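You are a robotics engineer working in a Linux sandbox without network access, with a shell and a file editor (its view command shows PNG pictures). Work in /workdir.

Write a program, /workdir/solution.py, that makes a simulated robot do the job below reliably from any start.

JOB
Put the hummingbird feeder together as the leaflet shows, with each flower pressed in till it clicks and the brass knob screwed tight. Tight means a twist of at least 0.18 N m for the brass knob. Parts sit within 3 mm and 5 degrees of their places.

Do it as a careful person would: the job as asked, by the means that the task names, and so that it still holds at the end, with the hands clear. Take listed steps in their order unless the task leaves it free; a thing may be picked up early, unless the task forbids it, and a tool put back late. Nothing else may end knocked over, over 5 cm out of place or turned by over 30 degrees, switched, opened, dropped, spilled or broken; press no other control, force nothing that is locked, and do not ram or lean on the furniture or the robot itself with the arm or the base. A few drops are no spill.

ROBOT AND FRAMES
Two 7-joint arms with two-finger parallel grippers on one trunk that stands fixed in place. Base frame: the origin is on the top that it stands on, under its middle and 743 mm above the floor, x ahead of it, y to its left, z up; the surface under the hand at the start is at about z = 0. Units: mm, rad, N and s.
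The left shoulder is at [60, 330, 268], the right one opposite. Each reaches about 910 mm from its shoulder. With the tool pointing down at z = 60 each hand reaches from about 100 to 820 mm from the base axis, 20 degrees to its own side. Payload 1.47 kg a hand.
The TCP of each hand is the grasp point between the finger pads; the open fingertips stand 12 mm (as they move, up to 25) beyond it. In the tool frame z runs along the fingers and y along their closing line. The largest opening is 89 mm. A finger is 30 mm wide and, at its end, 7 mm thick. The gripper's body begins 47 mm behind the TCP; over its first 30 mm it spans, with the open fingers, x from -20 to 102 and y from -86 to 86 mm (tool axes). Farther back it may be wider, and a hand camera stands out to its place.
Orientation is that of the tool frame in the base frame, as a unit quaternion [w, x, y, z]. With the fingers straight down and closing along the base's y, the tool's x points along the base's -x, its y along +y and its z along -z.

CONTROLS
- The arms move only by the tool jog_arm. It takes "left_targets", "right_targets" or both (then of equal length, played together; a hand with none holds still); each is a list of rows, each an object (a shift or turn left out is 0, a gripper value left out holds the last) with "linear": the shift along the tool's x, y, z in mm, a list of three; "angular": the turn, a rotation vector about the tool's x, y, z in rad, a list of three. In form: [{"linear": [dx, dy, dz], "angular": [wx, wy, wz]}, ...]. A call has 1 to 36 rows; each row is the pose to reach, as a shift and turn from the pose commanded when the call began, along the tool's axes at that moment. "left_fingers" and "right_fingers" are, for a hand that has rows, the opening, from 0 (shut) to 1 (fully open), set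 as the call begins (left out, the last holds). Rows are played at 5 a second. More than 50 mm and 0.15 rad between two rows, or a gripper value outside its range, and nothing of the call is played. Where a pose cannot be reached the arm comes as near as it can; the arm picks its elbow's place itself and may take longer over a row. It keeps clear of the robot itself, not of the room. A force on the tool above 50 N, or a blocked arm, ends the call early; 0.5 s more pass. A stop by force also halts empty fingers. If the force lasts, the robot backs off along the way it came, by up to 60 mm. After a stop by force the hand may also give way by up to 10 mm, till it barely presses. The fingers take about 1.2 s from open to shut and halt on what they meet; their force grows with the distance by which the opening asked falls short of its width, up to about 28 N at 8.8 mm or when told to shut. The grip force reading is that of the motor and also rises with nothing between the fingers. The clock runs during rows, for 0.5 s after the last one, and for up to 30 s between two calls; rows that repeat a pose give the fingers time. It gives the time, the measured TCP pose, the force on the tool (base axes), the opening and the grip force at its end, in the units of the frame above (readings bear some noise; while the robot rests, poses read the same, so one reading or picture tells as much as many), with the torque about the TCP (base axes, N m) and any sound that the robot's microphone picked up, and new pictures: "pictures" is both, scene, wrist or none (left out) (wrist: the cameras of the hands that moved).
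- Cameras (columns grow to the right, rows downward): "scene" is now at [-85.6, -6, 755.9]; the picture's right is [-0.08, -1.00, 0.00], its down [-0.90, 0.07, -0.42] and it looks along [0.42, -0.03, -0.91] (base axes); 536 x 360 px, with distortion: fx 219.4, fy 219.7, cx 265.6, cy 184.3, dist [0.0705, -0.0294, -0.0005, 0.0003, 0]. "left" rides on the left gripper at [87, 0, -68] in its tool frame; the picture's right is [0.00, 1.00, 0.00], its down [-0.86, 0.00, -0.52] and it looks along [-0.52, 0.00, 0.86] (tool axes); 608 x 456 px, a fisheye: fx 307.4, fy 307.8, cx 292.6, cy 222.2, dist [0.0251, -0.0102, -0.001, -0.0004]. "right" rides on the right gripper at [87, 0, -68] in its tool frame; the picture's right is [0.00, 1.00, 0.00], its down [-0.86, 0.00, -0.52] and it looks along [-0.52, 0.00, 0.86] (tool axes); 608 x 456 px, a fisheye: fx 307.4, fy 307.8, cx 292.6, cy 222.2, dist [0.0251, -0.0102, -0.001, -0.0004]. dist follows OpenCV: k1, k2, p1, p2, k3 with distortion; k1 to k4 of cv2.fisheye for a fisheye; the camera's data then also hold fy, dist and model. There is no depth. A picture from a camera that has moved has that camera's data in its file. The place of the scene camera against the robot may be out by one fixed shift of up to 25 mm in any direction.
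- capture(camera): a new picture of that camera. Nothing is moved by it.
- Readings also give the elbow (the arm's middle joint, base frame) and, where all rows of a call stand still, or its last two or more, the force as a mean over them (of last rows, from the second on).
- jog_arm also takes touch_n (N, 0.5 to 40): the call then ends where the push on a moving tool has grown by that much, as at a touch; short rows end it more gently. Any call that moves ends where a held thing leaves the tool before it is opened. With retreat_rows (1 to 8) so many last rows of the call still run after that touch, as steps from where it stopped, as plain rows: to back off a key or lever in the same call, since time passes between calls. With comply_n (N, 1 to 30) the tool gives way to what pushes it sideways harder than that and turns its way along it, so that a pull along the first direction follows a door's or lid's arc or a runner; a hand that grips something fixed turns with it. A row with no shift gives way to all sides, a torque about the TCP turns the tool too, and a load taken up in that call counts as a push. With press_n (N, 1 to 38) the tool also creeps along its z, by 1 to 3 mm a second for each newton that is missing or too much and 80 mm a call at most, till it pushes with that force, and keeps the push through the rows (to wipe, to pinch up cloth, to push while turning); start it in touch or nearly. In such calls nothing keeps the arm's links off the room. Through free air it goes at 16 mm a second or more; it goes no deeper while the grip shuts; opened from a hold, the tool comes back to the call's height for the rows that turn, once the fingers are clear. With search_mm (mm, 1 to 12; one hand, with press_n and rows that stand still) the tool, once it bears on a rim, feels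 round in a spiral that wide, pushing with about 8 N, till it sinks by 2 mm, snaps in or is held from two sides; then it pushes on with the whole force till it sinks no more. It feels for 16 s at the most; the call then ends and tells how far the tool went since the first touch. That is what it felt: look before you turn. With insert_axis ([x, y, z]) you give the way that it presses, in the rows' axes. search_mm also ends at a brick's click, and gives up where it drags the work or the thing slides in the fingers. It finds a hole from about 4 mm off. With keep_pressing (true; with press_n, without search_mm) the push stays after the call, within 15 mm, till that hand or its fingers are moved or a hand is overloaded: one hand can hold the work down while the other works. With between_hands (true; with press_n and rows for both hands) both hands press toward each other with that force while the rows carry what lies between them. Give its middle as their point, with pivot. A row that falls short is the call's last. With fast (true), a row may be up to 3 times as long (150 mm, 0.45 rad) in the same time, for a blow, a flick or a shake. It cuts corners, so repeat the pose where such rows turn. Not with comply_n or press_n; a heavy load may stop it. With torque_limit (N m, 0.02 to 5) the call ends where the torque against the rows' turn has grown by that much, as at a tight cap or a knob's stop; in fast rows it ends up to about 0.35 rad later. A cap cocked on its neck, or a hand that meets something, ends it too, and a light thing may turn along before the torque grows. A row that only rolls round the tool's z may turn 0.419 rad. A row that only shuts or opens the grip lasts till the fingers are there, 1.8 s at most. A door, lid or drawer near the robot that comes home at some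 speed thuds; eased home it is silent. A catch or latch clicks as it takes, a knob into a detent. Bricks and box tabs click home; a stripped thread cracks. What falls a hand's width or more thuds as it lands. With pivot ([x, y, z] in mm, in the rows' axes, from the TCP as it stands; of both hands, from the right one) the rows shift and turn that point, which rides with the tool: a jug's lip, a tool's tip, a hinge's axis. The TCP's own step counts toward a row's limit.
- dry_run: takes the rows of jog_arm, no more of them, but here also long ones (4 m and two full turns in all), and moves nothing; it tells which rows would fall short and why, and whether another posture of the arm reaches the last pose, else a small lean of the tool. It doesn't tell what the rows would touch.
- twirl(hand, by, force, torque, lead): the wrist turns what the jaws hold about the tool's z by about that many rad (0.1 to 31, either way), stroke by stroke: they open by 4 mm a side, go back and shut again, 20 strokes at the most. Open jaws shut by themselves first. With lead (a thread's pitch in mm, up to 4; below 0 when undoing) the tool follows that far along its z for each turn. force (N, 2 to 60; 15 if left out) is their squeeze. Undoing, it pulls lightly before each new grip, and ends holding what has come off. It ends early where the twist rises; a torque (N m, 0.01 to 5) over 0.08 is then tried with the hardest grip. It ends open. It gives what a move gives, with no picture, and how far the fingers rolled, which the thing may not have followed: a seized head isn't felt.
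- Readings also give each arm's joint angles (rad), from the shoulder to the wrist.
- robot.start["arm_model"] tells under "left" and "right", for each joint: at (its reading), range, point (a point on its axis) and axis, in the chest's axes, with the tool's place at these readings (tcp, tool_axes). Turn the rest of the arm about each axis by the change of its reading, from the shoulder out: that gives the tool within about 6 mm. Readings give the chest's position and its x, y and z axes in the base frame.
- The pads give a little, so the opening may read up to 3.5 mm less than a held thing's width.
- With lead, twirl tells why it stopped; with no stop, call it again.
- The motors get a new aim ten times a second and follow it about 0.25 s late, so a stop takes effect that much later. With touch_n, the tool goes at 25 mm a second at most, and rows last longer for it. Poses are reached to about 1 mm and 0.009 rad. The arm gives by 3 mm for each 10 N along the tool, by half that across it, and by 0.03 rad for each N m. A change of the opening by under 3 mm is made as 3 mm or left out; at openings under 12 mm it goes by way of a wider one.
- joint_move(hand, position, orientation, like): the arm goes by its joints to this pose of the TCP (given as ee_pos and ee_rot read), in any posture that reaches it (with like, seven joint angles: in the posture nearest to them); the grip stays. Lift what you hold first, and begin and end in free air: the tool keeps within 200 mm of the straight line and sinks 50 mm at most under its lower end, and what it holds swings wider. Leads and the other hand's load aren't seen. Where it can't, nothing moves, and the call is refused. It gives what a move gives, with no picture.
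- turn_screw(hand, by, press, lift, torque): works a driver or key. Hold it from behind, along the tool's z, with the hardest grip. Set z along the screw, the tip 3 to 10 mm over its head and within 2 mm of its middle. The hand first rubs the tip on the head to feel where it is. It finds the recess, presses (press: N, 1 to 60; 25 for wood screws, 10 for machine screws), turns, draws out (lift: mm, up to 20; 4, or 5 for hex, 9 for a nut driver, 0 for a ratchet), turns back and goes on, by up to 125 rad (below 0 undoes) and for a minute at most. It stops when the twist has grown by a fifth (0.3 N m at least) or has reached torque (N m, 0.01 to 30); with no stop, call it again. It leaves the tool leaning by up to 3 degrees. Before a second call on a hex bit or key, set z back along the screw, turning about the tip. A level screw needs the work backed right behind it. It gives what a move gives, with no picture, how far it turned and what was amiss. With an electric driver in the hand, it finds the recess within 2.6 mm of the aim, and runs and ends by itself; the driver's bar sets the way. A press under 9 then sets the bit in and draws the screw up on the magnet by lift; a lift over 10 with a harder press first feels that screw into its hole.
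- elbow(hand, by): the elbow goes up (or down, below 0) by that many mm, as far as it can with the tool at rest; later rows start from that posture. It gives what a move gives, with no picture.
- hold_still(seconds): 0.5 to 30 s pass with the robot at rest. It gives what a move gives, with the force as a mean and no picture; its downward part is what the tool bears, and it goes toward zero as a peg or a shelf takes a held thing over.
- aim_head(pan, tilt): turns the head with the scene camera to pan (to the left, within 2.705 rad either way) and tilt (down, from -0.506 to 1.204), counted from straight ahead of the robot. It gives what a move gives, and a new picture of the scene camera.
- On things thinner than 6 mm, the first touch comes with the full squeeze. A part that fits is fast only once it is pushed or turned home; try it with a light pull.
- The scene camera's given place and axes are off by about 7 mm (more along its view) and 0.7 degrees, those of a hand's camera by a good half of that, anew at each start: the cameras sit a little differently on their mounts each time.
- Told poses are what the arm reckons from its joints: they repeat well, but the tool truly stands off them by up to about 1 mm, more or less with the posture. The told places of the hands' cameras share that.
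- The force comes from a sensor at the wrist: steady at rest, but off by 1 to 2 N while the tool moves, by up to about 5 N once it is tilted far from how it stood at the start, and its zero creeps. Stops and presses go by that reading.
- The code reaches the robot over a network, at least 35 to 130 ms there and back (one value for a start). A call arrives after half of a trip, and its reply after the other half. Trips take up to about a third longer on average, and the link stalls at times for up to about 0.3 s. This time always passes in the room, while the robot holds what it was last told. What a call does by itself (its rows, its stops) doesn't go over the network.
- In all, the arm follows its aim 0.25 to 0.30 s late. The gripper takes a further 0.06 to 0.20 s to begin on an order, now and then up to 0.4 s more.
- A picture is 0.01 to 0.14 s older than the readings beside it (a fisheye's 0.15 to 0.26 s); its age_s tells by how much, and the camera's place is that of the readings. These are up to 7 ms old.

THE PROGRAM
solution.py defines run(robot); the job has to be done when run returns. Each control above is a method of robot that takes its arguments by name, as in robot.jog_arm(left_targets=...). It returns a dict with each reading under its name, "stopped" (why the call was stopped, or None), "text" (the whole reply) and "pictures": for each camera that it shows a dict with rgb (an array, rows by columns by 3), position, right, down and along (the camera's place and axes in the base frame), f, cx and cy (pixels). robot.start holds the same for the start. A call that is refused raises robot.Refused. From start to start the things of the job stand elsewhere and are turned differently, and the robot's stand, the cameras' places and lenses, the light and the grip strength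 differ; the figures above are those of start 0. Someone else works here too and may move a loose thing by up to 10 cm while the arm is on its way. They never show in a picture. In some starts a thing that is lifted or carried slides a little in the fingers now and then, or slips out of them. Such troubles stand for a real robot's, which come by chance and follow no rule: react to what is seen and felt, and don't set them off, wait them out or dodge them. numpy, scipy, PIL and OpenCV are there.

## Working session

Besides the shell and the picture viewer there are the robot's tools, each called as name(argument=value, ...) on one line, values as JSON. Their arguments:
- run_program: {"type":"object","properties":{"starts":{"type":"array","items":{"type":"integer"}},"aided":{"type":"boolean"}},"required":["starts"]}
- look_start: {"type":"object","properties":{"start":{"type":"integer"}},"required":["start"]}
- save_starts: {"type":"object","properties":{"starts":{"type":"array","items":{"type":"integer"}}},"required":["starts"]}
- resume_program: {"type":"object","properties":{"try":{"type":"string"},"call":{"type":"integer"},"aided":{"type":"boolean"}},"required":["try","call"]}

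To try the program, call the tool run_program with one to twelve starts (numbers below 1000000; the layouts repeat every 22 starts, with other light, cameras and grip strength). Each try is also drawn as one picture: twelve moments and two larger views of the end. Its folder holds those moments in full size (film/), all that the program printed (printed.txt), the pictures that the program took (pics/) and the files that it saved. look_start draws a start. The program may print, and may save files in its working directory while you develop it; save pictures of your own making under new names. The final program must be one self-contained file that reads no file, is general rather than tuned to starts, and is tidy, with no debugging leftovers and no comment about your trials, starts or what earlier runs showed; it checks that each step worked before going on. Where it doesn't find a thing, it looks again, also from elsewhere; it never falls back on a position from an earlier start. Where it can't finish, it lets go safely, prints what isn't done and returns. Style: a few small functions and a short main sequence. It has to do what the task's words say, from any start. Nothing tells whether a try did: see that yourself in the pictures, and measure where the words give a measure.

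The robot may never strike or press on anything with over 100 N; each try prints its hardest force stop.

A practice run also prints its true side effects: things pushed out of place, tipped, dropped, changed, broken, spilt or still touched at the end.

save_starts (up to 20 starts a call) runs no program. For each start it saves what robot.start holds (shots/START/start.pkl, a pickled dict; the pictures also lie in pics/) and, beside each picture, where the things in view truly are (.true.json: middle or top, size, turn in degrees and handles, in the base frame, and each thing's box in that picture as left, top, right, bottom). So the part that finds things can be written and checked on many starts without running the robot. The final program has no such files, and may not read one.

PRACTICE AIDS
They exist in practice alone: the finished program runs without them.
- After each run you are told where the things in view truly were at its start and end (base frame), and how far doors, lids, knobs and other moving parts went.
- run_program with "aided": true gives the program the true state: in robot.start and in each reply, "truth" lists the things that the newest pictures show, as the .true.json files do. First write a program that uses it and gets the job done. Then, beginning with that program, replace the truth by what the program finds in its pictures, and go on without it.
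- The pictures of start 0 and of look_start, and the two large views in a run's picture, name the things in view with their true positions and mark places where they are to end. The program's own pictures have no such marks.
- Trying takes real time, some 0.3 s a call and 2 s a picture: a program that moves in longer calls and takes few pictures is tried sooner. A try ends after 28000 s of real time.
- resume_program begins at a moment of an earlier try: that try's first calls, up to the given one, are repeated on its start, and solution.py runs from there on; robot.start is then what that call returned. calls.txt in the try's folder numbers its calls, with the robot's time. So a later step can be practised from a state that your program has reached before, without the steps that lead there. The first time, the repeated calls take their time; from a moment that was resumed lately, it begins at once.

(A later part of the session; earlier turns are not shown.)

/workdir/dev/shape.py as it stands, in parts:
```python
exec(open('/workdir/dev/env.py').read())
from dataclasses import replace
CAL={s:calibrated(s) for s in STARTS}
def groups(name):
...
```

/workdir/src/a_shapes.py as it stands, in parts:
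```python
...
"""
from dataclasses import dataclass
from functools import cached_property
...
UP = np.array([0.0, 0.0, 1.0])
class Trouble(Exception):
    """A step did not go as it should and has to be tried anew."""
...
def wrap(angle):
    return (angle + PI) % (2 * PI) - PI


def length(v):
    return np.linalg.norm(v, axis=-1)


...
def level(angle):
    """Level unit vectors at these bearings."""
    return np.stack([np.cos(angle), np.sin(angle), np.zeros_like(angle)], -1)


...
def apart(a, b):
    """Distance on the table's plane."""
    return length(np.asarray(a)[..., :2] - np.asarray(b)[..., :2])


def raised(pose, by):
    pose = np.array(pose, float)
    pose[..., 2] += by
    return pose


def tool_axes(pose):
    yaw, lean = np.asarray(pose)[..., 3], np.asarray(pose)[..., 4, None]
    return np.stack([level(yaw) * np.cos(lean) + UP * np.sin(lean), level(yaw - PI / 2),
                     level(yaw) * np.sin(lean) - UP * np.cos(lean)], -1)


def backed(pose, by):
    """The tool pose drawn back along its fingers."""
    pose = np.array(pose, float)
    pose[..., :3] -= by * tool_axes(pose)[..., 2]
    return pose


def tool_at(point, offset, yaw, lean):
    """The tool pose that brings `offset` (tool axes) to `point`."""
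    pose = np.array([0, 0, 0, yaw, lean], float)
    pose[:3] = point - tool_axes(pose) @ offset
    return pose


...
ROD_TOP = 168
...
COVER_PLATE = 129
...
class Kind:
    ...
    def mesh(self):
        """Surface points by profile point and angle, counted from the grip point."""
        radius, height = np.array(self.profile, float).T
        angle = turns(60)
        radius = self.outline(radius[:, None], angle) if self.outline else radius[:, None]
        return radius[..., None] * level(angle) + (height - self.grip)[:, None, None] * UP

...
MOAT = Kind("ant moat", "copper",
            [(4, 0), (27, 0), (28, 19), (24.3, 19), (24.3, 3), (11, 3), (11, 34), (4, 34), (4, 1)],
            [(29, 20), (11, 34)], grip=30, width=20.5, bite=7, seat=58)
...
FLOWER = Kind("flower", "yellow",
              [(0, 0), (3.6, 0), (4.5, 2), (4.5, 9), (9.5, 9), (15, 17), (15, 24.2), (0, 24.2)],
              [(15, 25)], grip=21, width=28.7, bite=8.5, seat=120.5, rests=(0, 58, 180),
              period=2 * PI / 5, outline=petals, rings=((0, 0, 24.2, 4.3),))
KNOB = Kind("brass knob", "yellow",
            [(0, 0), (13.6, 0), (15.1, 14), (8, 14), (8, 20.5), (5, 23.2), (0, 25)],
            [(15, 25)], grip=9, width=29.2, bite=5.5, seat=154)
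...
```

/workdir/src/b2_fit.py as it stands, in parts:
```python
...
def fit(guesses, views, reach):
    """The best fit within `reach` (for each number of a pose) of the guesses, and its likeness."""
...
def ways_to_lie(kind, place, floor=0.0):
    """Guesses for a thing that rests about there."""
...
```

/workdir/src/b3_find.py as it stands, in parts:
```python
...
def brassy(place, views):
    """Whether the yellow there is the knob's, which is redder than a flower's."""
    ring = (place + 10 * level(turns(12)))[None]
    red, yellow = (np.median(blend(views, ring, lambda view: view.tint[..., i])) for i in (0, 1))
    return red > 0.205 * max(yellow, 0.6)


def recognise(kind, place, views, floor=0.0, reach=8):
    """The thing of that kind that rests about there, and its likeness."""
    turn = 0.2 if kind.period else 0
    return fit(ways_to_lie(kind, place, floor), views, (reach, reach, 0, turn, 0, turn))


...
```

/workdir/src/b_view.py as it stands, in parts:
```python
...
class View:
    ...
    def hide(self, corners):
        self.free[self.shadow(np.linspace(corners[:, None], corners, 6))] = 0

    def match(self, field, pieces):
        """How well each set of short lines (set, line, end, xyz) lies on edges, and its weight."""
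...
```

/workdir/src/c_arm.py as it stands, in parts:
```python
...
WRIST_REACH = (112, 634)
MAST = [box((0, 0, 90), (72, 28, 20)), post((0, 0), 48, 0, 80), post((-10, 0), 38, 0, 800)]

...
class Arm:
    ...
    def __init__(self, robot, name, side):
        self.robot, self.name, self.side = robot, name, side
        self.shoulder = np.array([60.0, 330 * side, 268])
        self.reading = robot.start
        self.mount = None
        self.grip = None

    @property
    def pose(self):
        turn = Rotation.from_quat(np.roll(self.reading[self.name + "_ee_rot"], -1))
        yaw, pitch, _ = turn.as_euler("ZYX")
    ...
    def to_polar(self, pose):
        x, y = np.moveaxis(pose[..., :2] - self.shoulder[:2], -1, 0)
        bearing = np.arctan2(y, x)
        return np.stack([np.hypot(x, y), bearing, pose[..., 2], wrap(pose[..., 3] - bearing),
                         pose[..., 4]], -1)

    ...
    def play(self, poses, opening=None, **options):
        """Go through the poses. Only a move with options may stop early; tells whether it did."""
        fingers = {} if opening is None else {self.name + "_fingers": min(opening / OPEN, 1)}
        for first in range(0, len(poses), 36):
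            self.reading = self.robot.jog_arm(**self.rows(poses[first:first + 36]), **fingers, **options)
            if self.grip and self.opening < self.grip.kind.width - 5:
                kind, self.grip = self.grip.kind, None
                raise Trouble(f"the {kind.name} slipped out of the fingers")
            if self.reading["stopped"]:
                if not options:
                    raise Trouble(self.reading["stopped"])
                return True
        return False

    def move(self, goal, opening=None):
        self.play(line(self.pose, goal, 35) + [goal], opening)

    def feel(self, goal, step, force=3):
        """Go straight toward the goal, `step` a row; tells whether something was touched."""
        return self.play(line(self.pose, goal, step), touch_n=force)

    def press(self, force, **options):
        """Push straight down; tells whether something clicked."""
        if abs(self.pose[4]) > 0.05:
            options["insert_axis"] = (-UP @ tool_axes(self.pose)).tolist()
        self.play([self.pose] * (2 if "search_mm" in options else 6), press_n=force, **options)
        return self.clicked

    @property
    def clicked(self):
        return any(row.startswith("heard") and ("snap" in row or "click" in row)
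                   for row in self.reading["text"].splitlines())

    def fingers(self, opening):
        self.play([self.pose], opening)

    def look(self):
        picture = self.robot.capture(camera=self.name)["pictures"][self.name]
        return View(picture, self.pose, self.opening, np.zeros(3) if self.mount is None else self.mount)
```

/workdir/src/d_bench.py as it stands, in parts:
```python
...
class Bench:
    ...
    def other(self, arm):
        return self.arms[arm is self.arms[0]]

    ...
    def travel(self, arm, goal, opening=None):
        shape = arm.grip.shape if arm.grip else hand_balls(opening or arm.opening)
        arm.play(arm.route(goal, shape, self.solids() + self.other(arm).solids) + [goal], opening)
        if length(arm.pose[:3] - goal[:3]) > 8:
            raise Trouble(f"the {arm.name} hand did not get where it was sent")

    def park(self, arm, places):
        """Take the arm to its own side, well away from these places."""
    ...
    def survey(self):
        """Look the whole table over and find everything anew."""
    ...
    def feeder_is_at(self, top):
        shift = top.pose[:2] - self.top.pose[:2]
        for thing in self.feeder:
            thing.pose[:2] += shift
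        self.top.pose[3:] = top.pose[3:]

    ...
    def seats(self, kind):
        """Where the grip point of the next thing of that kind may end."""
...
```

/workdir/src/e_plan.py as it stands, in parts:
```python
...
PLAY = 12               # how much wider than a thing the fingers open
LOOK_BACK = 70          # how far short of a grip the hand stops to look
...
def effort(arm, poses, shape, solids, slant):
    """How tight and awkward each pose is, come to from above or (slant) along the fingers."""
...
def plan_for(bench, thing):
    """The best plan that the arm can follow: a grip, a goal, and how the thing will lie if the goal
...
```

```bash
cd /workdir; cat > src/f_task.py <<'E'
# ---------------------------------------------------------------- taking and laying down

SURE = 0.28             # likeness from which a close look counts as having seen a thing
PALM = 46.2             # from the TCP back to the gripper's body


def look_closely(thing, views):
    """The loose thing as these close views show it."""
    kind = thing.kind
    if kind.colour == "yellow":
        kind = KNOB if brassy(thing.pose[:3], views) else FLOWER
    seen, score = recognise(kind, thing.pose, views, thing.floor)
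    if score < SURE:
        raise Trouble(f"the {thing.kind.name} is not where it was")
    return seen


def approach(bench, kind):
    """Bring a hand to just short of a thing of that kind; returns the thing and the plan for it."""
    views = []
    for _ in range(6):
        choice = [thing for thing in bench.loose if thing.kind is kind]
        if not choice:
            break
        if not views:
            thing = min(choice, key=lambda t: (not t.upright, apart(t.pose, bench.top.pose)))
        grip, goal, laid = plan_for(bench, thing)
        bench.park(bench.other(grip.arm), np.linspace(grip.pose, goal, 4))
        bench.travel(grip.arm, backed(grip.pose, LOOK_BACK), kind.width + PLAY)
        views = [*views[:1], grip.arm.look()]
        seen = bench.loose[bench.loose.index(thing)] = look_closely(thing, views)
        turn = wrap(seen.pose[3] - thing.pose[3]) * (0.2 < seen.pose[4] < 3)
        if seen.kind is not kind:
            views = []
        elif abs(seen.pose[4] - thing.pose[4]) < 0.2 and abs(turn) < 0.2:
            grip.pose = tool_at(seen.pose[:3], grip.offset, grip.pose[3] + turn, grip.pose[4])
            return seen, grip, goal, laid
        thing = seen
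    raise Trouble(f"no {kind.name} was found")


def take(bench, thing, grip):
    arm, kind = grip.arm, thing.kind
    arm.move(backed(grip.pose, 50))
    if arm.feel(grip.pose, 4, force=4):
        if length(arm.pose[:3] - grip.pose[:3]) > 3:
            raise Trouble(f"the fingers met something on the way to the {kind.name}")
        arm.move(backed(arm.pose, 1.5))
    arm.fingers(0)
    if abs(arm.opening - kind.width) > 3:
        raise Trouble(f"the fingers missed the {kind.name}")
    held, score = fit([thing], [arm.look()], (4, 4, 0, 0, 0, 0.2 * (kind.period > 0)))
    grip.pose = arm.pose
    grip.offset = ((held if score > SURE else thing).pose[:3] - arm.pose[:3]) @ tool_axes(arm.pose)
    grip.offset[1] = 0
    arm.grip = grip
    bench.loose.remove(thing)


def let_go(arm, slant=False):
    """Open the fingers a little and draw the hand away, upward or (slant) along the fingers."""
    arm.grip = None
    arm.fingers(arm.opening + 9)
    arm.move(backed(arm.pose, LOOK_BACK) if slant else raised(arm.pose, LOOK_BACK))


def lay_down(bench, arm, goal):
    bench.travel(arm, raised(goal, 40))
    arm.feel(raised(goal, 8), 4)
    arm.feel(raised(goal, -3), 1.5)
    let_go(arm, slant=True)


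# ---------------------------------------------------------------- putting the feeder together

def find_seat(bench, arm, goal):
    """Look at the feeder past the load; returns the seat that is meant, as it truly is."""
    grip, kind, axes = arm.grip, arm.grip.kind, tool_axes(goal)
    seat = goal[:3] + axes @ grip.offset
    over = raised(goal, ROD_TOP + 14 - kind.seat)
    eye = axes @ (CAMERA - grip.offset) + kind.grip * UP
    past = max(50, kind.bulk[0][0] + 22) * level(goal[3] + np.array([0.82, -0.82]))
    beside = np.tile(over, (2, 1))
    beside[:, :2] += (bench.top.pose[:3] - seat - past - (past - eye) * 30 / eye[2])[:, :2]
    solids = bench.solids() + bench.other(arm).solids
    bench.travel(arm, beside[np.argmin(effort(arm, beside, grip.shape, solids, False))])
    view = arm.look()
    centre = arm.pose[:3] + tool_axes(arm.pose) @ grip.offset
    view.hide(centre + kind.mesh[:, ::6].reshape(-1, 3))
    top, score = recognise(bench.top.kind, bench.top.pose, [view], bench.top.kind.seat)
    if score < SURE * 0.7:
        raise Trouble("the feeder is not where it was")
    bench.feeder_is_at(top)
    return min(bench.seats(kind), key=lambda other: apart(other, seat))


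def lower(arm, goal, slack):
    """Bring the load down to within `slack` of the goal, feeling for the way wherever it catches."""
    for attempt in range(5):
        if attempt:
            arm.press(10, search_mm=2 + attempt)
        if arm.pose[2] > goal[2] + slack:
            arm.feel(raised(arm.pose, goal[2] - 6 - arm.pose[2]), 2)
        if arm.pose[2] < goal[2] - 5:
            break
        if arm.pose[2] < goal[2] + slack:
            return
    raise Trouble(f"the {arm.grip.kind.name} did not go to its seat")


def click_in(arm):
    for force in (14, 22, 27):
        if not arm.clicked:
            arm.press(force)
    if not arm.clicked:
        raise Trouble("the flower did not click")


def screw_tight(arm):
    arm.grip = None
    for _ in range(5):
        arm.reading = arm.robot.twirl(hand=arm.name, by=25, force=25, torque=0.25, lead=1.25)
        if "rose to the torque asked for" in arm.reading["text"]:
            return
    raise Trouble("the brass knob did not get tight")


def install(bench, arm, goal):
    grip, kind = arm.grip, arm.grip.kind
    seat = find_seat(bench, arm, goal)
    goal = tool_at(seat, grip.offset, *goal[3:])
    entry = (COVER_PLATE if kind is FLOWER else ROD_TOP) - kind.seat
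    arm.move(raised(goal, arm.pose[2] - goal[2]))
    arm.move(raised(goal, entry + 10))
    arm.clicked = False
    if kind is MOAT:
        goal[2] = ROD_TOP - PALM
    lower(arm, goal, 10 if kind is KNOB else 4)
    if kind is FLOWER:
        click_in(arm)
    if kind is KNOB:
        screw_tight(arm)
    let_go(arm)
    seated, score = fit(ways_to_lie(kind, seat, kind.seat)[:4], [arm.look()], (3, 3, 1, 0, 0, 0.2))
    if score < SURE * 0.7:
        raise Trouble(f"the {kind.name} is not in its seat")
    bench.feeder.append(seated)
    bench.to_do.pop(0)


# ---------------------------------------------------------------- the main sequence

def advance(bench):
    """Take the next part and fit it, or lay it down where it is easier to take."""
    if bench.stale:
        return bench.survey()
    thing, grip, goal, laid = approach(bench, bench.to_do[0])
    take(bench, thing, grip)
    if laid:
        lay_down(bench, grip.arm, goal)
        bench.loose.append(laid)
    else:
        install(bench, grip.arm, goal)


def free_hands(bench):
    """Put back what a hand still holds, and draw the hands clear."""
    for arm in bench.arms:
        if arm.grip:
            arm.move(raised(arm.pose, max(240 - arm.pose[2], 0)))
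            lay_down(bench, arm, arm.grip.pose)
        elif arm.pose[2] < 240:
            let_go(arm)


def run(robot):
    bench, troubles = Bench(robot), 0
    while bench.to_do and troubles < 12:
        try:
            if bench.stale:
                free_hands(bench)
            advance(bench)
        except (Trouble, robot.Refused) as trouble:
            print(f"Looking again, because {trouble}.")
            bench.stale, troubles = True, troubles + 1
    free_hands(bench)
    for arm in bench.arms:
        bench.park(arm, [thing.pose for thing in bench.feeder] or [(200, 0)])
    print("Not done: " + ", ".join(kind.name for kind in bench.to_do) if bench.to_do else "Done.")
E
python - <<'E'
p='/workdir/src/c_arm.py';s=open(p).read()
s=s.replace('''        self.grip = None

    @property
    def pose''','''        self.grip = None
        self.clicked = False

    @property
    def pose''')
s=s.replace('''            if self.grip and self.opening <''','''            self.clicked |= bool(re.search("heard.*(snap|click)", self.reading["text"]))
            if self.grip and self.opening <''')
s=s.replace('''        """Push straight down; tells whether something clicked."""''','''        """Push straight down."""''')
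s=s.replace('''        return self.clicked

    @property
    def clicked(self):
        return any(row.startswith("heard") and ("snap" in row or "click" in row)
                   for row in self.reading["text"].splitlines())
''','')
s=s.replace("MAST = [","CAMERA = np.array([87, 0, -68])\nMAST = [")
open(p,'w').write(s)
p='/workdir/src/a_shapes.py';s=open(p).read()
s=s.replace("from dataclasses","import re\nfrom dataclasses")
open(p,'w').write(s)
E
cat > dev/logwrap.py <<'E'


# ======== development logging (not part of the final program)
import pickle, time, traceback
np.set_printoptions(precision=2, suppress=True, linewidth=200)
_L = dict(t=0.0, calls=[], views=[], n=0, truth=None, pic=0)
def note(*a): print('%6.1f #%d' % (_L['t'], _L['n']), *a, flush=True)
class _Proxy:
    def __init__(s, r): s.r = r; s.start = r.start; s.Refused = r.Refused
    def __getattr__(s, name):
        f = getattr(s.r, name)
        def call(**k):
            r = f(**k); _L['n'] += 1
            _L['t'] = r.get('clock', _L['t'])
            if r.get('pictures'): _L['truth'] = r.get('truth')
            h = k.get('hand') or ('left' if 'left_targets' in k else 'right')
            opts = {a: b for a, b in k.items() if 'targets' not in a}
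            _L['calls'].append((name, h, opts, {a: b for a, b in r.items() if a not in ('pictures',)}))
            if name in ('jog_arm', 'twirl'):
                extra = [l for l in r['text'].splitlines() if not re.match(r'(left|right|chest|clock|head )', l)]
                o = ' '.join('%s=%s' % (a.replace(h + '_', ''), np.round(b, 2)) for a, b in opts.items() if a not in ('hand', 'insert_axis'))
                note('   .', h[0], name[:3], len(k.get(h + '_targets', [])), o, np.array(r[h + '_ee_pos']), 'F', np.array(r[h + '_force']), 'w', r[h + '_width'], ' | '.join(extra)[:200])
            elif name == 'dry_run' and 'fall short' in r['text']: note('   . dry:', r['text'][:150].replace('\n', ' '))
            return r
        return call
def _wrap(owner, name, after):
    d = owner if isinstance(owner, dict) else None
    f = d[name] if d else getattr(owner, name)
    def g(*a, **k):
        r = f(*a, **k); after(r, *a, **k); return r
    if d: d[name] = g
    else: setattr(owner, name, g)
_NAMES = {'foot': 'feeder foot', 'ant moat': 'ant moat', 'basin': 'nectar basin', 'cover': 'feeder cover', 'flower': 'feeder flower', 'brass knob': 'brass knob', 'flower holder': 'flower holder'}
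def _true(t):
    c = [x for x in (_L['truth'] or []) if x['name'] == _NAMES[t.kind.name]]
    if not c: return ''
    x = min(c, key=lambda x: apart(x['centre'], t.pose))
    return 'TRUE %s tilt %s yaw %s' % (x['centre'], x.get('tilt'), x.get('yaw'))
def _fit(r, guesses, views, reach):
    note('  fit', r[0].kind.name, r[0].pose, '%.2f' % r[1], 'v', [getattr(v, 'no', -1) for v in views], _true(r[0]))
def _look(v, arm):
    v.no = len(_L['views'])
    _L['views'].append(dict(pic={a: b for a, b in v.picture.items() if a != 'rgb'}, png=cv2.imencode('.png', v.picture['rgb'])[1], q=v.tool, w=v.opening, hand=arm.name, truth=_L['truth'], n=_L['n'], t=_L['t'], mount=arm.mount,
                            held=arm.grip and (arm.grip.kind.name, arm.grip.offset.copy(), arm.grip.righted)))
def _plan(r, bench, thing):
    g, goal, laid = r
    note('PLAN', thing.kind.name, thing.pose, g.arm.name, g.arm.to_polar(g.pose), 'off', g.offset, '->', g.arm.to_polar(goal), 'RELAY' if laid else '')
_wrap(globals(), 'fit', _fit); _wrap(Arm, 'look', _look); _wrap(globals(), 'plan_for', _plan)
_wrap(globals(), 'take', lambda r, b, t, g: note('TOOK', t.kind.name, 'off', g.offset))
_wrap(globals(), 'find_seat', lambda r, b, a, g: note('SEAT', r, 'goal', tool_at(r, a.grip.offset, *g[3:])))
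_wrap(globals(), 'install', lambda r, b, a, g: note('INSTALLED', b.feeder[-1].kind.name))
_wrap(Bench, 'survey', lambda r, b: note('SURVEY', b.leaflet, [a.mount for a in b.arms]))
_run = run
def run(robot):
    try:
        p = _Proxy(robot); _run(p)
        r = p.capture(camera='scene')
    except Exception: traceback.print_exc(file=__import__('sys').stdout)
    finally: pickle.dump(_L, open('log.pkl', 'wb'))
E
cat > dev/build.sh <<'E'
#!/bin/bash
cd /workdir
cat src/a_shapes.py src/b_view.py src/b2_fit.py src/b3_find.py src/c_arm.py src/d_bench.py src/e_plan.py src/f_task.py "$@" > solution.py
python -c "import ast;ast.parse(open('solution.py').read())" && wc -l solution.py
E
chmod +x dev/build.sh; cp solution.py dev/old_gatherer.py; sed -i 's/troubles < 12/troubles < 3/' src/f_task.py; dev/build.sh dev/logwrap.py; python -m pyflakes solution.py 2>&1 | head
```

```text
1206 solution.py
python3.13: No module named pyflakes
```

run_program(starts=[0,1,2,4,10,11,12,13,14,16,20,21], aided=true)

```text
start 0: the program ran to its end; ended at 371 s after 217 calls; force stops 0; side effects: none; picture: runs/010_start0/film.png
truly, at the start (base frame, mm): feeder foot middle [149.0, -95.0, 84.0], turned 5.0 degrees; ant moat middle [453.0, 131.0, 17.0], turned 56.0 degrees; nectar basin middle [251.0, 106.0, 17.0], turned 166.0 degrees; feeder cover middle [258.0, -325.0, 17.0], turned -30.0 degrees; feeder flower middle [439.0, 361.0, 13.0], turned 46.0 degrees; feeder flower middle [101.0, 227.0, 13.0], turned -128.0 degrees; feeder flower middle [222.0, 400.0, 13.0], turned 61.0 degrees; feeder flower middle [360.0, 366.0, 13.0], turned -69.0 degrees; feeder flower middle [351.0, -106.0, 13.0], turned -28.0 degrees; feeder flower middle [453.0, 262.0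, 13.0], turned 42.0 degrees; brass knob middle [270.0, -538.0, 13.0], turned 104.0 degrees; leaflet middle [523.0, -231.0, 133.0], turned -88.0 degrees; flower holder middle [270.0, 265.0, 9.0], turned -90.0 degrees
truly, at the end (base frame, mm): feeder foot middle [149.0, -95.0, 84.0], turned 5.0 degrees; ant moat middle [149.0, -95.0, 75.0], turned -6.0 degrees; nectar basin middle [149.0, -95.0, 109.0], turned 134.0 degrees; feeder cover middle [149.0, -95.0, 137.0], turned -34.0 degrees; feeder flower middle [191.0, -123.0, 134.0], turned -20.0 degrees; feeder flower middle [146.0, -145.0, 134.0], turned -153.0 degrees; feeder flower middle [108.0, -67.0, 134.0], turned 20.0 degrees; feeder flower middle [194.0, -73.0, 134.0], turned -72.0 degrees; feeder flower middle [153.0, -45.0, 134.0], turned -37.0 degrees; feeder flower middle [178.0, 40.0, 13.0], turned -164.0 degrees; brass knob middle [270.0, -538.0, 13.0], turned 104.0 degrees; flower holder middle [270.0, 265.0, 9.0], turned -90.0 degrees; leaflet middle [523.0, -231.0, 133.0], turned -88.0 degrees
0.29] 0.69 v [52] TRUE [193.0, -71.0, 134.0] tilt 0 yaw -70.0
 334.6 #195 INSTALLED flower
 334.6 #197 PLAN flower [439.41 360.86  21.    -0.26   0.     0.75] left [380.66   0.08  37.55   0.     0.  ] off [-0.    0.   16.55] -> [470.39  -1.28 158.05   0.25   0.  ] 
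 336.6 #198    . r jog 5  [ 383.8 -528.3  305.4] F [ 0.1  0.7 -0.2] w 88.8 
 340.9 #199    . l jog 18 fingers=0.46 [439.7 360.5 108.7] F [ 0.4 -0.6  0.2] w 40.4 
 340.9 #200   fit flower [439.25 360.3   21.     0.02   0.     0.46] 0.71 v [53] TRUE [439.0, 361.0, 13.0] tilt 0 yaw 46.0
 342.3 #201    . l jog 2  [439.5 360.4  87.2] F [ 0.2 -0.5  0. ] w 40.4 
 345.5 #202    . l jog 13 touch_n=4 [440.  359.6  37.8] F [ 0.4 -0.3  0.4] w 40.4 
 346.9 #203    . l jog 1 fingers=0.0 [440.1 359.6  37.9] F [ 0.4 -0.3  0.7] w 28.4 
 346.9 #204   fit flower [440.46 360.12  21.     0.02   0.     0.55] 0.43 v [54] TRUE [439.0, 360.0, 13.0] tilt 3 yaw 46.0
 346.9 #204 TOOK flower off [ 0.33  0.   16.9 ]
 351.3 #205    . l jog 18  [180.8 -55.5 220.6] F [ 0.5 -0.5  0.2] w 28.4 
 351.3 #206   fit cover [149.19 -95.15 144.    -0.     0.     0.5 ] 0.46 v [55] TRUE [149.0, -95.0, 137.0] tilt 0 yaw -32.0
 351.3 #206 SEAT [ 191.71 -121.46  141.5 ] goal [ 191.54 -121.17  158.4    -1.03    0.  ]
 353.1 #207    . l jog 3  [ 192.2 -121.   220. ] F [ 0.4 -0.3  0.3] w 28.4 
 354.3 #208    . l jog 3  [ 191.  -121.5  176.9] F [ 0.3 -0.4  0. ] w 28.4 
 357.2 #209    . l jog 13 touch_n=3 [ 192.3 -122.   160.4] F [ 0.5 -0.6  1.1] w 28.4 stopped in row 12 (left hand): the force on the tool changed by as much as was asked; the commanded pose now lies on the row's line, as far along as the tool got
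 359.0 #210    . l jog 6 press_n=14 [ 192.1 -123.7  158.2] F [ 0.7  0.4 12.9] w 28.0 
 360.8 #211    . l jog 6 press_n=22 [ 191.7 -125.   156.9] F [-2.1  3.3 21.4] w 28.0 heard: snap
 362.6 #212    . l jog 1 fingers=0.42 [ 191.7 -124.6  152.9] F [-0.7 -0.5 15. ] w 38.8 
 363.5 #213    . l jog 3  [ 190.9 -121.2  212.7] F [ 0.5 -0.4 -0.2] w 37.2 stopped in row 3 (left hand): the held thing left the tool; the commanded pose is now the measured one
Looking again, because stopped in row 3 (left hand): the held thing left the tool; the commanded pose is now the measured one.
 364.8 #214    . l jog 1 fingers=0.52 [ 191.1 -120.9  212.3] F [ 0.2 -0.2  0.3] w 46.4 
 366.0 #215    . l jog 3  [ 190.8 -120.8  282.4] F [ 0.4 -0.2  0.1] w 46.4 
 370.4 #216    . l jog 19  [276.1 362.8 305.9] F [ 0.5 -0.4  0.5] w 46.4 
Not done: flower, flower, brass knob

start 1: the program ran to its end; ended at 779 s after 279 calls; force stops 0; side effects: none; picture: runs/010_start1/film.png
truly, at the start (base frame, mm): feeder foot middle [299.0, -346.0, 84.0], turned 136.0 degrees; ant moat middle [433.0, -99.0, 17.0], turned 178.0 degrees; nectar basin middle [298.0, -108.0, 17.0], turned -95.0 degrees; feeder cover middle [328.0, -595.0, 17.0], turned 174.0 degrees; feeder flower middle [133.0, -69.0, 13.0], turned 163.0 degrees; feeder flower middle [115.0, 57.0, 13.0], turned 63.0 degrees; feeder flower middle [506.0, 82.0, 13.0], turned 85.0 degrees; feeder flower middle [120.0, 156.0, 13.0], turned -20.0 degrees; feeder flower middle [183.0, 163.0, 13.0], turned 90.0 degrees; feeder flower middle [421.0, -168.0, 13.0], turned -49.0 degrees; brass knob middle [144.0, -667.0, 13.0], turned 122.0 degrees; flower holder middle [320.0, 65.0, 9.0], turned -90.0 degrees; leaflet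 middle [610.0, -270.0, 133.0], turned -93.0 degrees
truly, at the end (base frame, mm): feeder foot middle [299.0, -346.0, 84.0], turned 136.0 degrees; nectar basin middle [299.0, -346.0, 109.0], turned -132.0 degrees; feeder cover middle [299.0, -346.0, 137.0], turned -138.0 degrees; feeder flower middle [261.0, -379.0, 134.0], turned 105.0 degrees; feeder flower middle [289.0, -297.0, 134.0], turned -59.0 degrees; feeder flower middle [336.0, -313.0, 134.0], turned 50.0 degrees; feeder flower middle [309.0, -395.0, 134.0], turned -151.0 degrees; feeder flower middle [251.0, -330.0, 134.0], turned 23.0 degrees; feeder flower middle [346.0, -362.0, 134.0], turned -75.0 degrees; brass knob middle [299.0, -346.0, 166.0], turned 165.0 degrees
 [ 141.8 -671.6   99.3] F [0.3 0.1 0.1] w 41.2 
 588.0 #261   fit brass knob [ 144.36 -666.16    9.      0.      0.      0.  ] 0.54 v [65] TRUE [144.0, -667.0, 13.0] tilt 0 yaw 122.0
 589.3 #262    . r jog 2  [ 144.4 -665.7   78.3] F [0.1 0.3 0.1] w 41.2 
 592.6 #263    . r jog 13 touch_n=4 [ 144.4 -666.4   28.6] F [0.1 0.  0.2] w 41.2 
 594.0 #264    . r jog 1 fingers=0.0 [ 144.5 -666.4   28.7] F [ 0.2 -0.2  0.2] w 29.1 
 594.0 #265   fit brass knob [ 144.07 -665.24    9.      0.      0.      0.  ] 0.39 v [66] TRUE [144.0, -667.0, 13.0] tilt 0 yaw 122.0
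 594.0 #265 TOOK brass knob off [-1.22  0.   19.7 ]
 598.2 #266    . r jog 16  [ 280.6 -393.2  210.6] F [ 0.3 -0.1 -0.8] w 29.1 
 598.2 #267   fit cover [ 299.02 -345.62  144.     -0.15    0.      0.76] 0.44 v [67] TRUE [299.0, -346.0, 137.0] tilt 0 yaw -138.0
 598.2 #267 SEAT [ 299.02 -345.62  163.  ] goal [ 300.24 -345.7   182.7    -0.07    0.  ]
 600.2 #268    . r jog 3  [ 299.9 -345.6  209.9] F [ 0.3 -0.2 -0.8] w 29.1 
 601.2 #269    . r jog 2  [ 300.3 -346.   207. ] F [ 0.2  0.  -0.6] w 29.1 
 603.3 #270    . r jog 16 touch_n=3 [ 300.4 -346.   197.1] F [0.  0.2 0.4] w 29.1 stopped in row 7 (right hand): the force on the tool changed by as much as was asked; the commanded pose now lies on the row's line, as far along as the tool got
 608.2 #271    . r jog 2 press_n=10 search_mm=3 [ 298.8 -345.9  190.1] F [-0.2  0.3  0.8] w 29.1 the right tool went since the first touch: [-2.2, 0.0, -6.7] | stopped in row 2 (right hand): it sank and bears again, or is held from two sides; the commanded pose is now the measured one
 673.6 #272    . r twi 0 by=25 force=25 torque=0.25 lead=1.25 [ 298.3 -345.5  186.2] F [0.  0.1 0.1] w 44.3 fingers rolled: 19.024 | strokes: 7
 738.1 #273    . r twi 0 by=25 force=25 torque=0.25 lead=1.25 [ 298.2 -345.4  183. ] F [0.  0.  0.4] w 44.3 fingers rolled: 15.708 | strokes: 6
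 772.7 #274    . r twi 0 by=25 force=25 torque=0.25 lead=1.25 [ 299.  -345.9  182.7] F [0.1 0.3 0.3] w 44.3 fingers rolled: 3.194 | strokes: 4 | stopped: the twist at the wrist rose to the torque asked for
 773.5 #275    . r jog 1 fingers=0.6 [ 299.  -345.9  182.6] F [0.  0.1 0.4] w 53.6 
 774.8 #276    . r jog 3  [ 298.2 -346.1  252.5] F [-0.2  0.3  0.2] w 53.6 
 774.8 #277   fit brass knob [ 298.33 -346.26  162.42    0.      0.     -0.04] 0.50 v [68] TRUE [299.0, -346.0, 166.0] tilt 0 yaw 165.0
 774.8 #277 INSTALLED brass knob
 779.1 #278    . r jog 17  [  68.9 -709.9  304.1] F [-0.9  0.6  1. ] w 53.6 
Done.

start 2: the program ran to its end; ended at 450 s after 337 calls; force stops 0; side effects: none; picture: runs/010_start2/film.png
truly, at the start (base frame, mm): feeder foot middle [237.0, -232.0, 84.0], turned -84.0 degrees; ant moat middle [449.0, -157.0, 17.0], turned -167.0 degrees; nectar basin middle [302.0, -47.0, 17.0], turned -85.0 degrees; feeder cover middle [274.0, -485.0, 17.0], turned 89.0 degrees; feeder flower middle [457.0, -75.0, 13.0], turned -109.0 degrees; feeder flower middle [459.0, 4.0, 13.0], turned 44.0 degrees; feeder flower middle [333.0, 209.0, 10.0], turned -1.0 degrees; feeder flower middle [130.0, 114.0, 13.0], turned -29.0 degrees; feeder flower middle [407.0, -262.0, 13.0], turned 131.0 degrees; feeder flower middle [125.0, -20.0, 13.0], turned 127.0 degrees; brass knob middle [243.0, -664.0, 13.0], turned -13.0 degrees; leaflet middle [641.0, -244.0, 133.0], turned -92.0 degrees; flower holder middle [312.0, 137.0, 9.0], turned -94.0 degrees
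truly, at the end (base frame, mm): feeder foot middle [237.0, -232.0, 84.0], turned -84.0 degrees; ant moat middle [237.0, -232.0, 75.0], turned 166.0 degrees; nectar basin middle [237.0, -232.0, 109.0], turned -116.0 degrees; feeder cover middle [237.0, -232.0, 137.0], turned 138.0 degrees; feeder flower middle [248.0, -183.0, 134.0], turned -137.0 degrees; feeder flower middle [200.0, -198.0, 134.0], turned 60.0 degrees; feeder flower middle [190.0, -246.0, 140.0], turned 37.0 degrees; feeder flower middle [274.0, -265.0, 134.0], turned 33.0 degrees; feeder flower middle [285.0, -216.0, 134.0], turned 132.0 degrees; feeder flower middle [226.0, -280.0, 134.0], turned 162.0 degrees; brass knob middle [243.0, -664.0, 13.0], turned -13.0 degrees; flower holder middle [312.0, 137.0, 9.0], turned -94.0 degrees
5] w 88.8 
 412.2 #313    . r jog 10 fingers=1.0 [ 278.2 -109.5  304.8] F [-0.5 -0.7  0.4] w 88.8 
 414.1 #315    . r jog 6 fingers=1.0 [ 166.4 -125.7  305.2] F [ 0.2 -0.7  0. ] w 88.8 
 418.7 #317    . r jog 20 fingers=1.0 [ 281.8 -389.   305.3] F [-0.4 -0.1  0.3] w 88.8 
 420.8 #319    . r jog 7 fingers=1.0 [ 310.8 -544.8  304.5] F [-0.6 -0.2  0.4] w 88.8 
 423.3 #321    . r jog 9 fingers=1.0 [ 439.1 -352.5  305.3] F [-0.6 -0.9  0.1] w 88.8 
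 423.3 #322   fit cover [ 237.82 -230.89  144.     -0.1     0.      0.27] 0.39 v [60, 61, 59] TRUE [237.0, -232.0, 137.0] tilt 0 yaw 138.0
 423.3 #322   fit brass knob [ 246.48 -664.37    9.      0.      0.      0.  ] 0.46 v [62, 61, 63] TRUE [243.0, -664.0, 13.0] tilt 0 yaw -13.0
 423.3 #322   fit flower [684.35 460.2   14.84   0.09   1.01   0.72] 0.18 v [57, 56, 55] TRUE [248.0, -183.0, 134.0] tilt 0 yaw -137.0
 423.3 #322   fit flower holder [309.51 137.55   0.    -0.17   0.     1.68] 0.55 v [59, 60, 57] TRUE [312.0, 137.0, 9.0] tilt 0 yaw -94.0
 423.3 #322 SURVEY Leaflet(foot=array([ 546.59, -238.93,    0.  ]), facing=np.float64(3.1159126535897927)) [array([-1.87,  0.14, -6.76]), array([-0.48, -1.62,  9.53])]
 423.3 #324 PLAN flower [684.35 460.2   14.84   0.09   1.01   0.72] left [645.72   0.2   35.06  -0.12   0.  ] off [-8.    0.   20.22] -> [510.2   -0.96  35.06   0.     0.  ] RELAY
 433.4 #325    . r jog 8  [ 384.6 -529.6  305. ] F [-0.5 -0.4  0.3] w 88.8 
 436.1 #326    . l jog 11 fingers=0.46 [692.  461.9 104.7] F [-0.1  0.4 -0.2] w 40.7 
 436.1 #327   fit flower [688.22 467.65  14.84   3.14   1.01   0.8 ] 0.29 v [64] TRUE [248.0, -183.0, 134.0] tilt 0 yaw -137.0
 436.1 #329 PLAN flower [688.22 467.65  14.84   3.14   1.01   0.8 ] left [620.48   0.22  29.34  -0.22   1.01] off [-0.    0.   27.36] -> [583.47  -1.35 168.86  -0.25   0.  ] 
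 439.0 #330    . r jog 7  [ 214.5 -676.6  305. ] F [-0.2  0.   0.5] w 88.8 
 441.8 #331    . l jog 11 fingers=0.46 [605.6 467.   66.7] F [-0.3  0.4 -0.1] w 40.7 
 441.8 #332   fit flower [687.84 467.95  14.84   3.05   1.01   0.52] 0.12 v [64, 65] TRUE [248.0, -183.0, 134.0] tilt 0 yaw -137.0
Looking again, because the flower is not where it was.
 444.4 #333    . l jog 1 fingers=0.56 [605.6 467.   66.6] F [-0.3  0.5 -0.1] w 50.0 
 445.6 #334    . l jog 3  [605.9 467.2 136.8] F [-0.3  0.6 -0.2] w 50.0 
 448.6 #335    . l jog 12  [434.7 386.9 305.1] F [-0.1  0.4  0. ] w 50.0 
 449.9 #336    . r jog 4  [ 143.8 -700.3  305.2] F [-0.4 -0.3  0.1] w 88.8 
Not done: flower, brass knob

start 4: the program ran to its end; ended at 520 s after 186 calls; force stops 0; side effects: none; picture: runs/010_start4/film.png
truly, at the start (base frame, mm): feeder foot middle [561.0, -96.0, 84.0], turned -84.0 degrees; ant moat middle [506.0, 91.0, 17.0], turned -24.0 degrees; nectar basin middle [346.0, -32.0, 17.0], turned 171.0 degrees; feeder cover middle [764.0, -15.0, 17.0], turned -7.0 degrees; feeder flower middle [289.0, -201.0, 13.0], turned 25.0 degrees; feeder flower middle [345.0, 289.0, 13.0], turned 129.0 degrees; feeder flower middle [105.0, -143.0, 13.0], turned -71.0 degrees; feeder flower middle [241.0, 178.0, 13.0], turned 128.0 degrees; feeder flower middle [82.0, -91.0, 13.0], turned -92.0 degrees; feeder flower middle [118.0, 168.0, 13.0], turned 28.0 degrees; brass knob middle [789.0, -161.0, 13.0], turned -127.0 degrees; leaflet middle [598.0, 283.0, 133.0], turned -1.0 degrees; flower holder middle [185.0, 20.0, 9.0], turned 0.0 degrees
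truly, at the end (base frame, mm): feeder foot middle [561.0, -96.0, 84.0], turned -84.0 degrees; nectar basin middle [562.0, -96.0, 109.0], turned 128.0 degrees; feeder cover middle [562.0, -96.0, 137.0], turned 13.0 degrees; feeder flower middle [513.0, -108.0, 134.0], turned 10.0 degrees; feeder flower middle [345.0, 289.0, 13.0], turned 129.0 degrees; feeder flower middle [105.0, -143.0, 13.0], turned -71.0 degrees; feeder flower middle [239.0, 178.0, 13.0], turned 131.0 degrees; feeder flower middle [82.0, -91.0, 13.0], turned -92.0 degrees; feeder flower middle [118.0, 168.0, 13.0], turned 28.0 degrees; brass knob middle [789.0, -161.0, 13.0], turned -127.0 degrees
nded pose now lies on the row's line, as far along as the tool got
 446.9 #171    . r jog 2 press_n=10 search_mm=3 [ 516.2 -105.7  182.1] F [-0.9  1.2  7.3] w 28.8 the right tool went since the first touch: [3.1, -0.3, 0.0]
 447.9 #172    . r jog 15 touch_n=3 [ 516.2 -106.5  182.3] F [-0.7  0.5  1.5] w 28.8 stopped in row 3 (right hand): the force on the tool changed by as much as was asked; the commanded pose now lies on the row's line, as far along as the tool got
 465.1 #173    . r jog 2 press_n=10 search_mm=4 [ 516.2 -105.3  182. ] F [-0.7 -1.3 10.3] w 28.8 the right tool went since the first touch: [-0.1, 1.4, -0.1]
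 466.2 #174    . r jog 15 touch_n=3 [ 515.6 -105.   182.3] F [0.3 0.3 1.4] w 28.8 stopped in row 3 (right hand): the force on the tool changed by as much as was asked; the commanded pose now lies on the row's line, as far along as the tool got
 483.3 #175    . r jog 2 press_n=10 search_mm=5 [ 512.4 -109.6  181.8] F [3.5 0.7 8.7] w 28.8 the right tool went since the first touch: [-2.4, -4.9, -0.3]
 484.4 #176    . r jog 15 touch_n=3 [ 510.5 -109.4  182. ] F [-0.1  0.4  1.2] w 28.8 stopped in row 3 (right hand): the force on the tool changed by as much as was asked; the commanded pose now lies on the row's line, as far along as the tool got
 501.6 #177    . r jog 2 press_n=10 search_mm=6 [ 503.6 -108.3  181.6] F [-0.5 -1.6  8.5] w 28.8 the right tool went since the first touch: [-6.6, 1.3, -0.2]
 502.6 #178    . r jog 15 touch_n=3 [ 502.8 -107.6  181.8] F [ 0.7 -0.3  1.2] w 28.8 stopped in row 2 (right hand): the force on the tool changed by as much as was asked; the commanded pose now lies on the row's line, as far along as the tool got
Looking again, because the flower did not go to its seat.
 503.7 #179    . r jog 3  [ 501.7 -106.8  239.8] F [0.5 0.2 0.3] w 28.8 
 507.3 #180    . r jog 15  [239.1 180.4  78.1] F [0.1 0.4 0. ] w 28.8 
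 509.7 #181    . r jog 9 touch_n=3 [238.7 179.3  45.6] F [ 0.   0.5 -0.1] w 28.8 
 512.0 #182    . r jog 8 touch_n=3 [239.  179.9  36.8] F [0.6 0.8 0.9] w 28.8 stopped in row 8 (right hand): the force on the tool changed by as much as was asked; the commanded pose now lies on the row's line, as far along as the tool got
 513.1 #183    . r jog 1 fingers=0.43 [238.9 179.9  36.8] F [0.6 0.6 0.4] w 38.1 
 514.3 #184    . r jog 3  [238.7 179.1 107.1] F [0.4 0.6 0.2] w 38.1 
 520.3 #185    . r jog 27  [ 268.4 -403.9  305.2] F [0.2 0.4 0.1] w 38.1 
Not done: flower, flower, flower, flower, flower, flower, brass knob

start 10: the program ran to its end; ended at 433 s after 291 calls; force stops 0; side effects: none; picture: runs/010_start10/film.png
truly, at the start (base frame, mm): feeder foot middle [265.0, -60.0, 84.0], turned -93.0 degrees; ant moat middle [434.0, 146.0, 17.0], turned 21.0 degrees; nectar basin middle [300.0, 125.0, 17.0], turned -89.0 degrees; feeder cover middle [367.0, -317.0, 17.0], turned 82.0 degrees; feeder flower middle [423.0, 310.0, 10.0], turned 142.0 degrees; feeder flower middle [383.0, 425.0, 13.0], turned -54.0 degrees; feeder flower middle [533.0, 223.0, 13.0], turned 8.0 degrees; feeder flower middle [86.0, -56.0, 13.0], turned 55.0 degrees; feeder flower middle [501.0, 340.0, 13.0], turned 54.0 degrees; feeder flower middle [221.0, 409.0, 13.0], turned -16.0 degrees; brass knob middle [465.0, -478.0, 13.0], turned -133.0 degrees; leaflet middle [599.0, -56.0, 133.0], turned -93.0 degrees; flower holder middle [320.0, 315.0, 9.0], turned -90.0 degrees
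truly, at the end (base frame, mm): feeder foot middle [265.0, -60.0, 84.0], turned -93.0 degrees; nectar basin middle [266.0, -60.0, 109.0], turned -119.0 degrees; feeder cover middle [266.0, -60.0, 137.0], turned 144.0 degrees; feeder flower middle [423.0, 316.0, 10.0], turned 145.0 degrees; feeder flower middle [225.0, -30.0, 134.0], turned -80.0 degrees; feeder flower middle [220.0, -80.0, 134.0], turned 35.0 degrees; feeder flower middle [311.0, -40.0, 134.0], turned 151.0 degrees; feeder flower middle [306.0, -89.0, 134.0], turned -10.0 degrees; feeder flower middle [271.0, -10.0, 134.0], turned -56.0 degrees; brass knob middle [465.0, -478.0, 13.0], turned -133.0 degrees; flower holder middle [320.0, 315.0, 9.0], turned -90.0 degrees
9  305. ] F [ 0.7 -0.5 -0.1] w 88.7 stops so far: 1
 402.3 #272    . r jog 6 fingers=1.0 [ 309.7 -544.3  305. ] F [ 0.5 -0.7  0. ] w 88.7 stops so far: 1
 404.6 #274    . r jog 8 fingers=1.0 [ 440.2 -352.3  305.4] F [ 0.6 -1.1 -0.3] w 88.7 stops so far: 1
 404.6 #275   fit cover [266.08 -59.1  144.    -0.13   0.     0.55] 0.51 v [55, 54, 51] TRUE [266.0, -60.0, 137.0] tilt 0 yaw 144.0
 404.6 #275   fit flower [430.34 310.19  14.84  -0.11   1.01   0.76] 0.44 v [53, 54, 55] TRUE [423.0, 310.0, 10.0] tilt 58 yaw 142.0
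 404.6 #275   fit brass knob [ 466.16 -479.18    9.      0.      0.      0.  ] 0.53 v [58, 57, 56] TRUE [465.0, -478.0, 13.0] tilt 0 yaw -133.0
 404.6 #275   fit flower holder [320.88 316.     0.    -0.04   0.     1.61] 0.55 v [52, 53, 55] TRUE [320.0, 315.0, 9.0] tilt 0 yaw -90.0
 404.6 #275 SURVEY Leaflet(foot=array([507.03, -49.32,   0.  ]), facing=np.float64(3.0918529596902182)) [array([-4.66, -3.06,  1.17]), array([-3.23,  4.42,  1.55])]
 404.6 #277 PLAN flower [430.34 310.19  14.84  -0.11   1.01   0.76] left [388.22  -0.06  32.42  -0.05  -0.45] off [-8.    0.   23.39] -> [476.87  -1.14 165.56   0.     0.56] 
 413.4 #278    . r jog 8  [ 383.7 -529.7  304.1] F [ 0.1 -0.7 -0.2] w 88.7 stops so far: 1
 416.6 #279    . l jog 13 fingers=0.46 [477.8 305.8  95.6] F [-0.3  0.5  0.3] w 41.1 stops so far: 1
 416.6 #280   fit flower [431.18 310.08  14.84   5.7    1.01   0.33] 0.61 v [59] TRUE [423.0, 310.0, 10.0] tilt 58 yaw 142.0
 416.6 #282 PLAN flower [431.18 310.08  14.84   5.7    1.01   0.33] left [386.83  -0.08  32.42  -0.5   -0.45] off [-8.    0.   23.39] -> [476.87  -1.14 165.56   0.     0.56] 
 419.5 #283    . l jog 7 fingers=0.46 [471.  283.8  95.2] F [-0.2  0.4  0.2] w 41.1 stops so far: 1
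 419.5 #284   fit flower [431.42 309.65  14.84   5.6    1.01   0.41] 0.59 v [59, 60] TRUE [423.0, 310.0, 10.0] tilt 58 yaw 142.0
 421.8 #285    . l jog 2  [462.  284.4  77.6] F [-0.1  0.3  0.1] w 41.1 stops so far: 1
 425.0 #286    . l jog 13 touch_n=4 [445.7 299.4  32.5] F [0.1 0.4 0.3] w 41.1 stops so far: 1
 426.6 #287    . l jog 1 fingers=0.0 [446.9 298.8  34.4] F [0.8 0.2 4.2] w 13.9 stops so far: 1
Looking again, because the fingers missed the flower.
 427.9 #288    . l jog 1 fingers=0.26 [444.9 299.8  32.5] F [-0.2  0.1  0.3] w 22.4 stops so far: 1
 429.1 #289    . l jog 3  [445.3 299.2 102.5] F [0.  0.3 0.1] w 22.4 stops so far: 1
 432.7 #290    . l jog 15  [435.9 386.3 304.9] F [-0.2  0.  -0.2] w 22.4 stops so far: 1
Not done: flower, brass knob

start 11: the program ran to its end; ended at 490 s after 246 calls; force stops 0; side effects: none; picture: runs/010_start11/film.png
truly, at the start (base frame, mm): feeder foot middle [257.0, -308.0, 84.0], turned 82.0 degrees; ant moat middle [465.0, -164.0, 17.0], turned -70.0 degrees; nectar basin middle [186.0, -117.0, 17.0], turned 75.0 degrees; feeder cover middle [341.0, -526.0, 17.0], turned 177.0 degrees; feeder flower middle [517.0, 166.0, 13.0], turned -93.0 degrees; feeder flower middle [179.0, 93.0, 13.0], turned 20.0 degrees; feeder flower middle [310.0, 223.0, 13.0], turned 141.0 degrees; feeder flower middle [478.0, -365.0, 13.0], turned -49.0 degrees; feeder flower middle [190.0, 29.0, 13.0], turned 39.0 degrees; feeder flower middle [456.0, 21.0, 13.0], turned -175.0 degrees; brass knob middle [198.0, -508.0, 13.0], turned 119.0 degrees; flower holder middle [323.0, 74.0, 9.0], turned -88.0 degrees; leaflet middle [641.0, -339.0, 133.0], turned -91.0 degrees
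truly, at the end (base frame, mm): feeder foot middle [257.0, -308.0, 84.0], turned 82.0 degrees; nectar basin middle [257.0, -308.0, 109.0], turned 1.0 degrees; feeder cover middle [257.0, -308.0, 137.0], turned -165.0 degrees; feeder flower middle [208.0, -320.0, 134.0], turned -139.0 degrees; feeder flower middle [179.0, 93.0, 13.0], turned 20.0 degrees; feeder flower middle [270.0, -260.0, 134.0], turned 133.0 degrees; feeder flower middle [292.0, -343.0, 134.0], turned -38.0 degrees; feeder flower middle [243.0, -356.0, 134.0], turned -121.0 degrees; feeder flower middle [332.0, -102.0, 10.0], turned -109.0 degrees; flower holder middle [323.0, 74.0, 9.0], turned -88.0 degrees
5.1 -353.5  191.4] F [-2.1  4.7  7.6] w 28.9 the right tool went since the first touch: [2.4, 1.8, -0.1]
 420.1 #232    . r jog 16 touch_n=3 [ 275.1 -353.9  191.6] F [-0.5  2.2  3.3] w 28.9 stopped in row 2 (right hand): the force on the tool changed by as much as was asked; the commanded pose now lies on the row's line, as far along as the tool got
 437.1 #233    . r jog 2 press_n=10 search_mm=4 [ 275.1 -354.2  191.3] F [-0.2 -1.9  7.9] w 28.9 the right tool went since the first touch: [0.1, 0.3, 0.0]
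 438.1 #234    . r jog 16 touch_n=3 [ 274.8 -354.3  191.5] F [ 0.2 -0.3  3. ] w 28.9 stopped in row 2 (right hand): the force on the tool changed by as much as was asked; the commanded pose now lies on the row's line, as far along as the tool got
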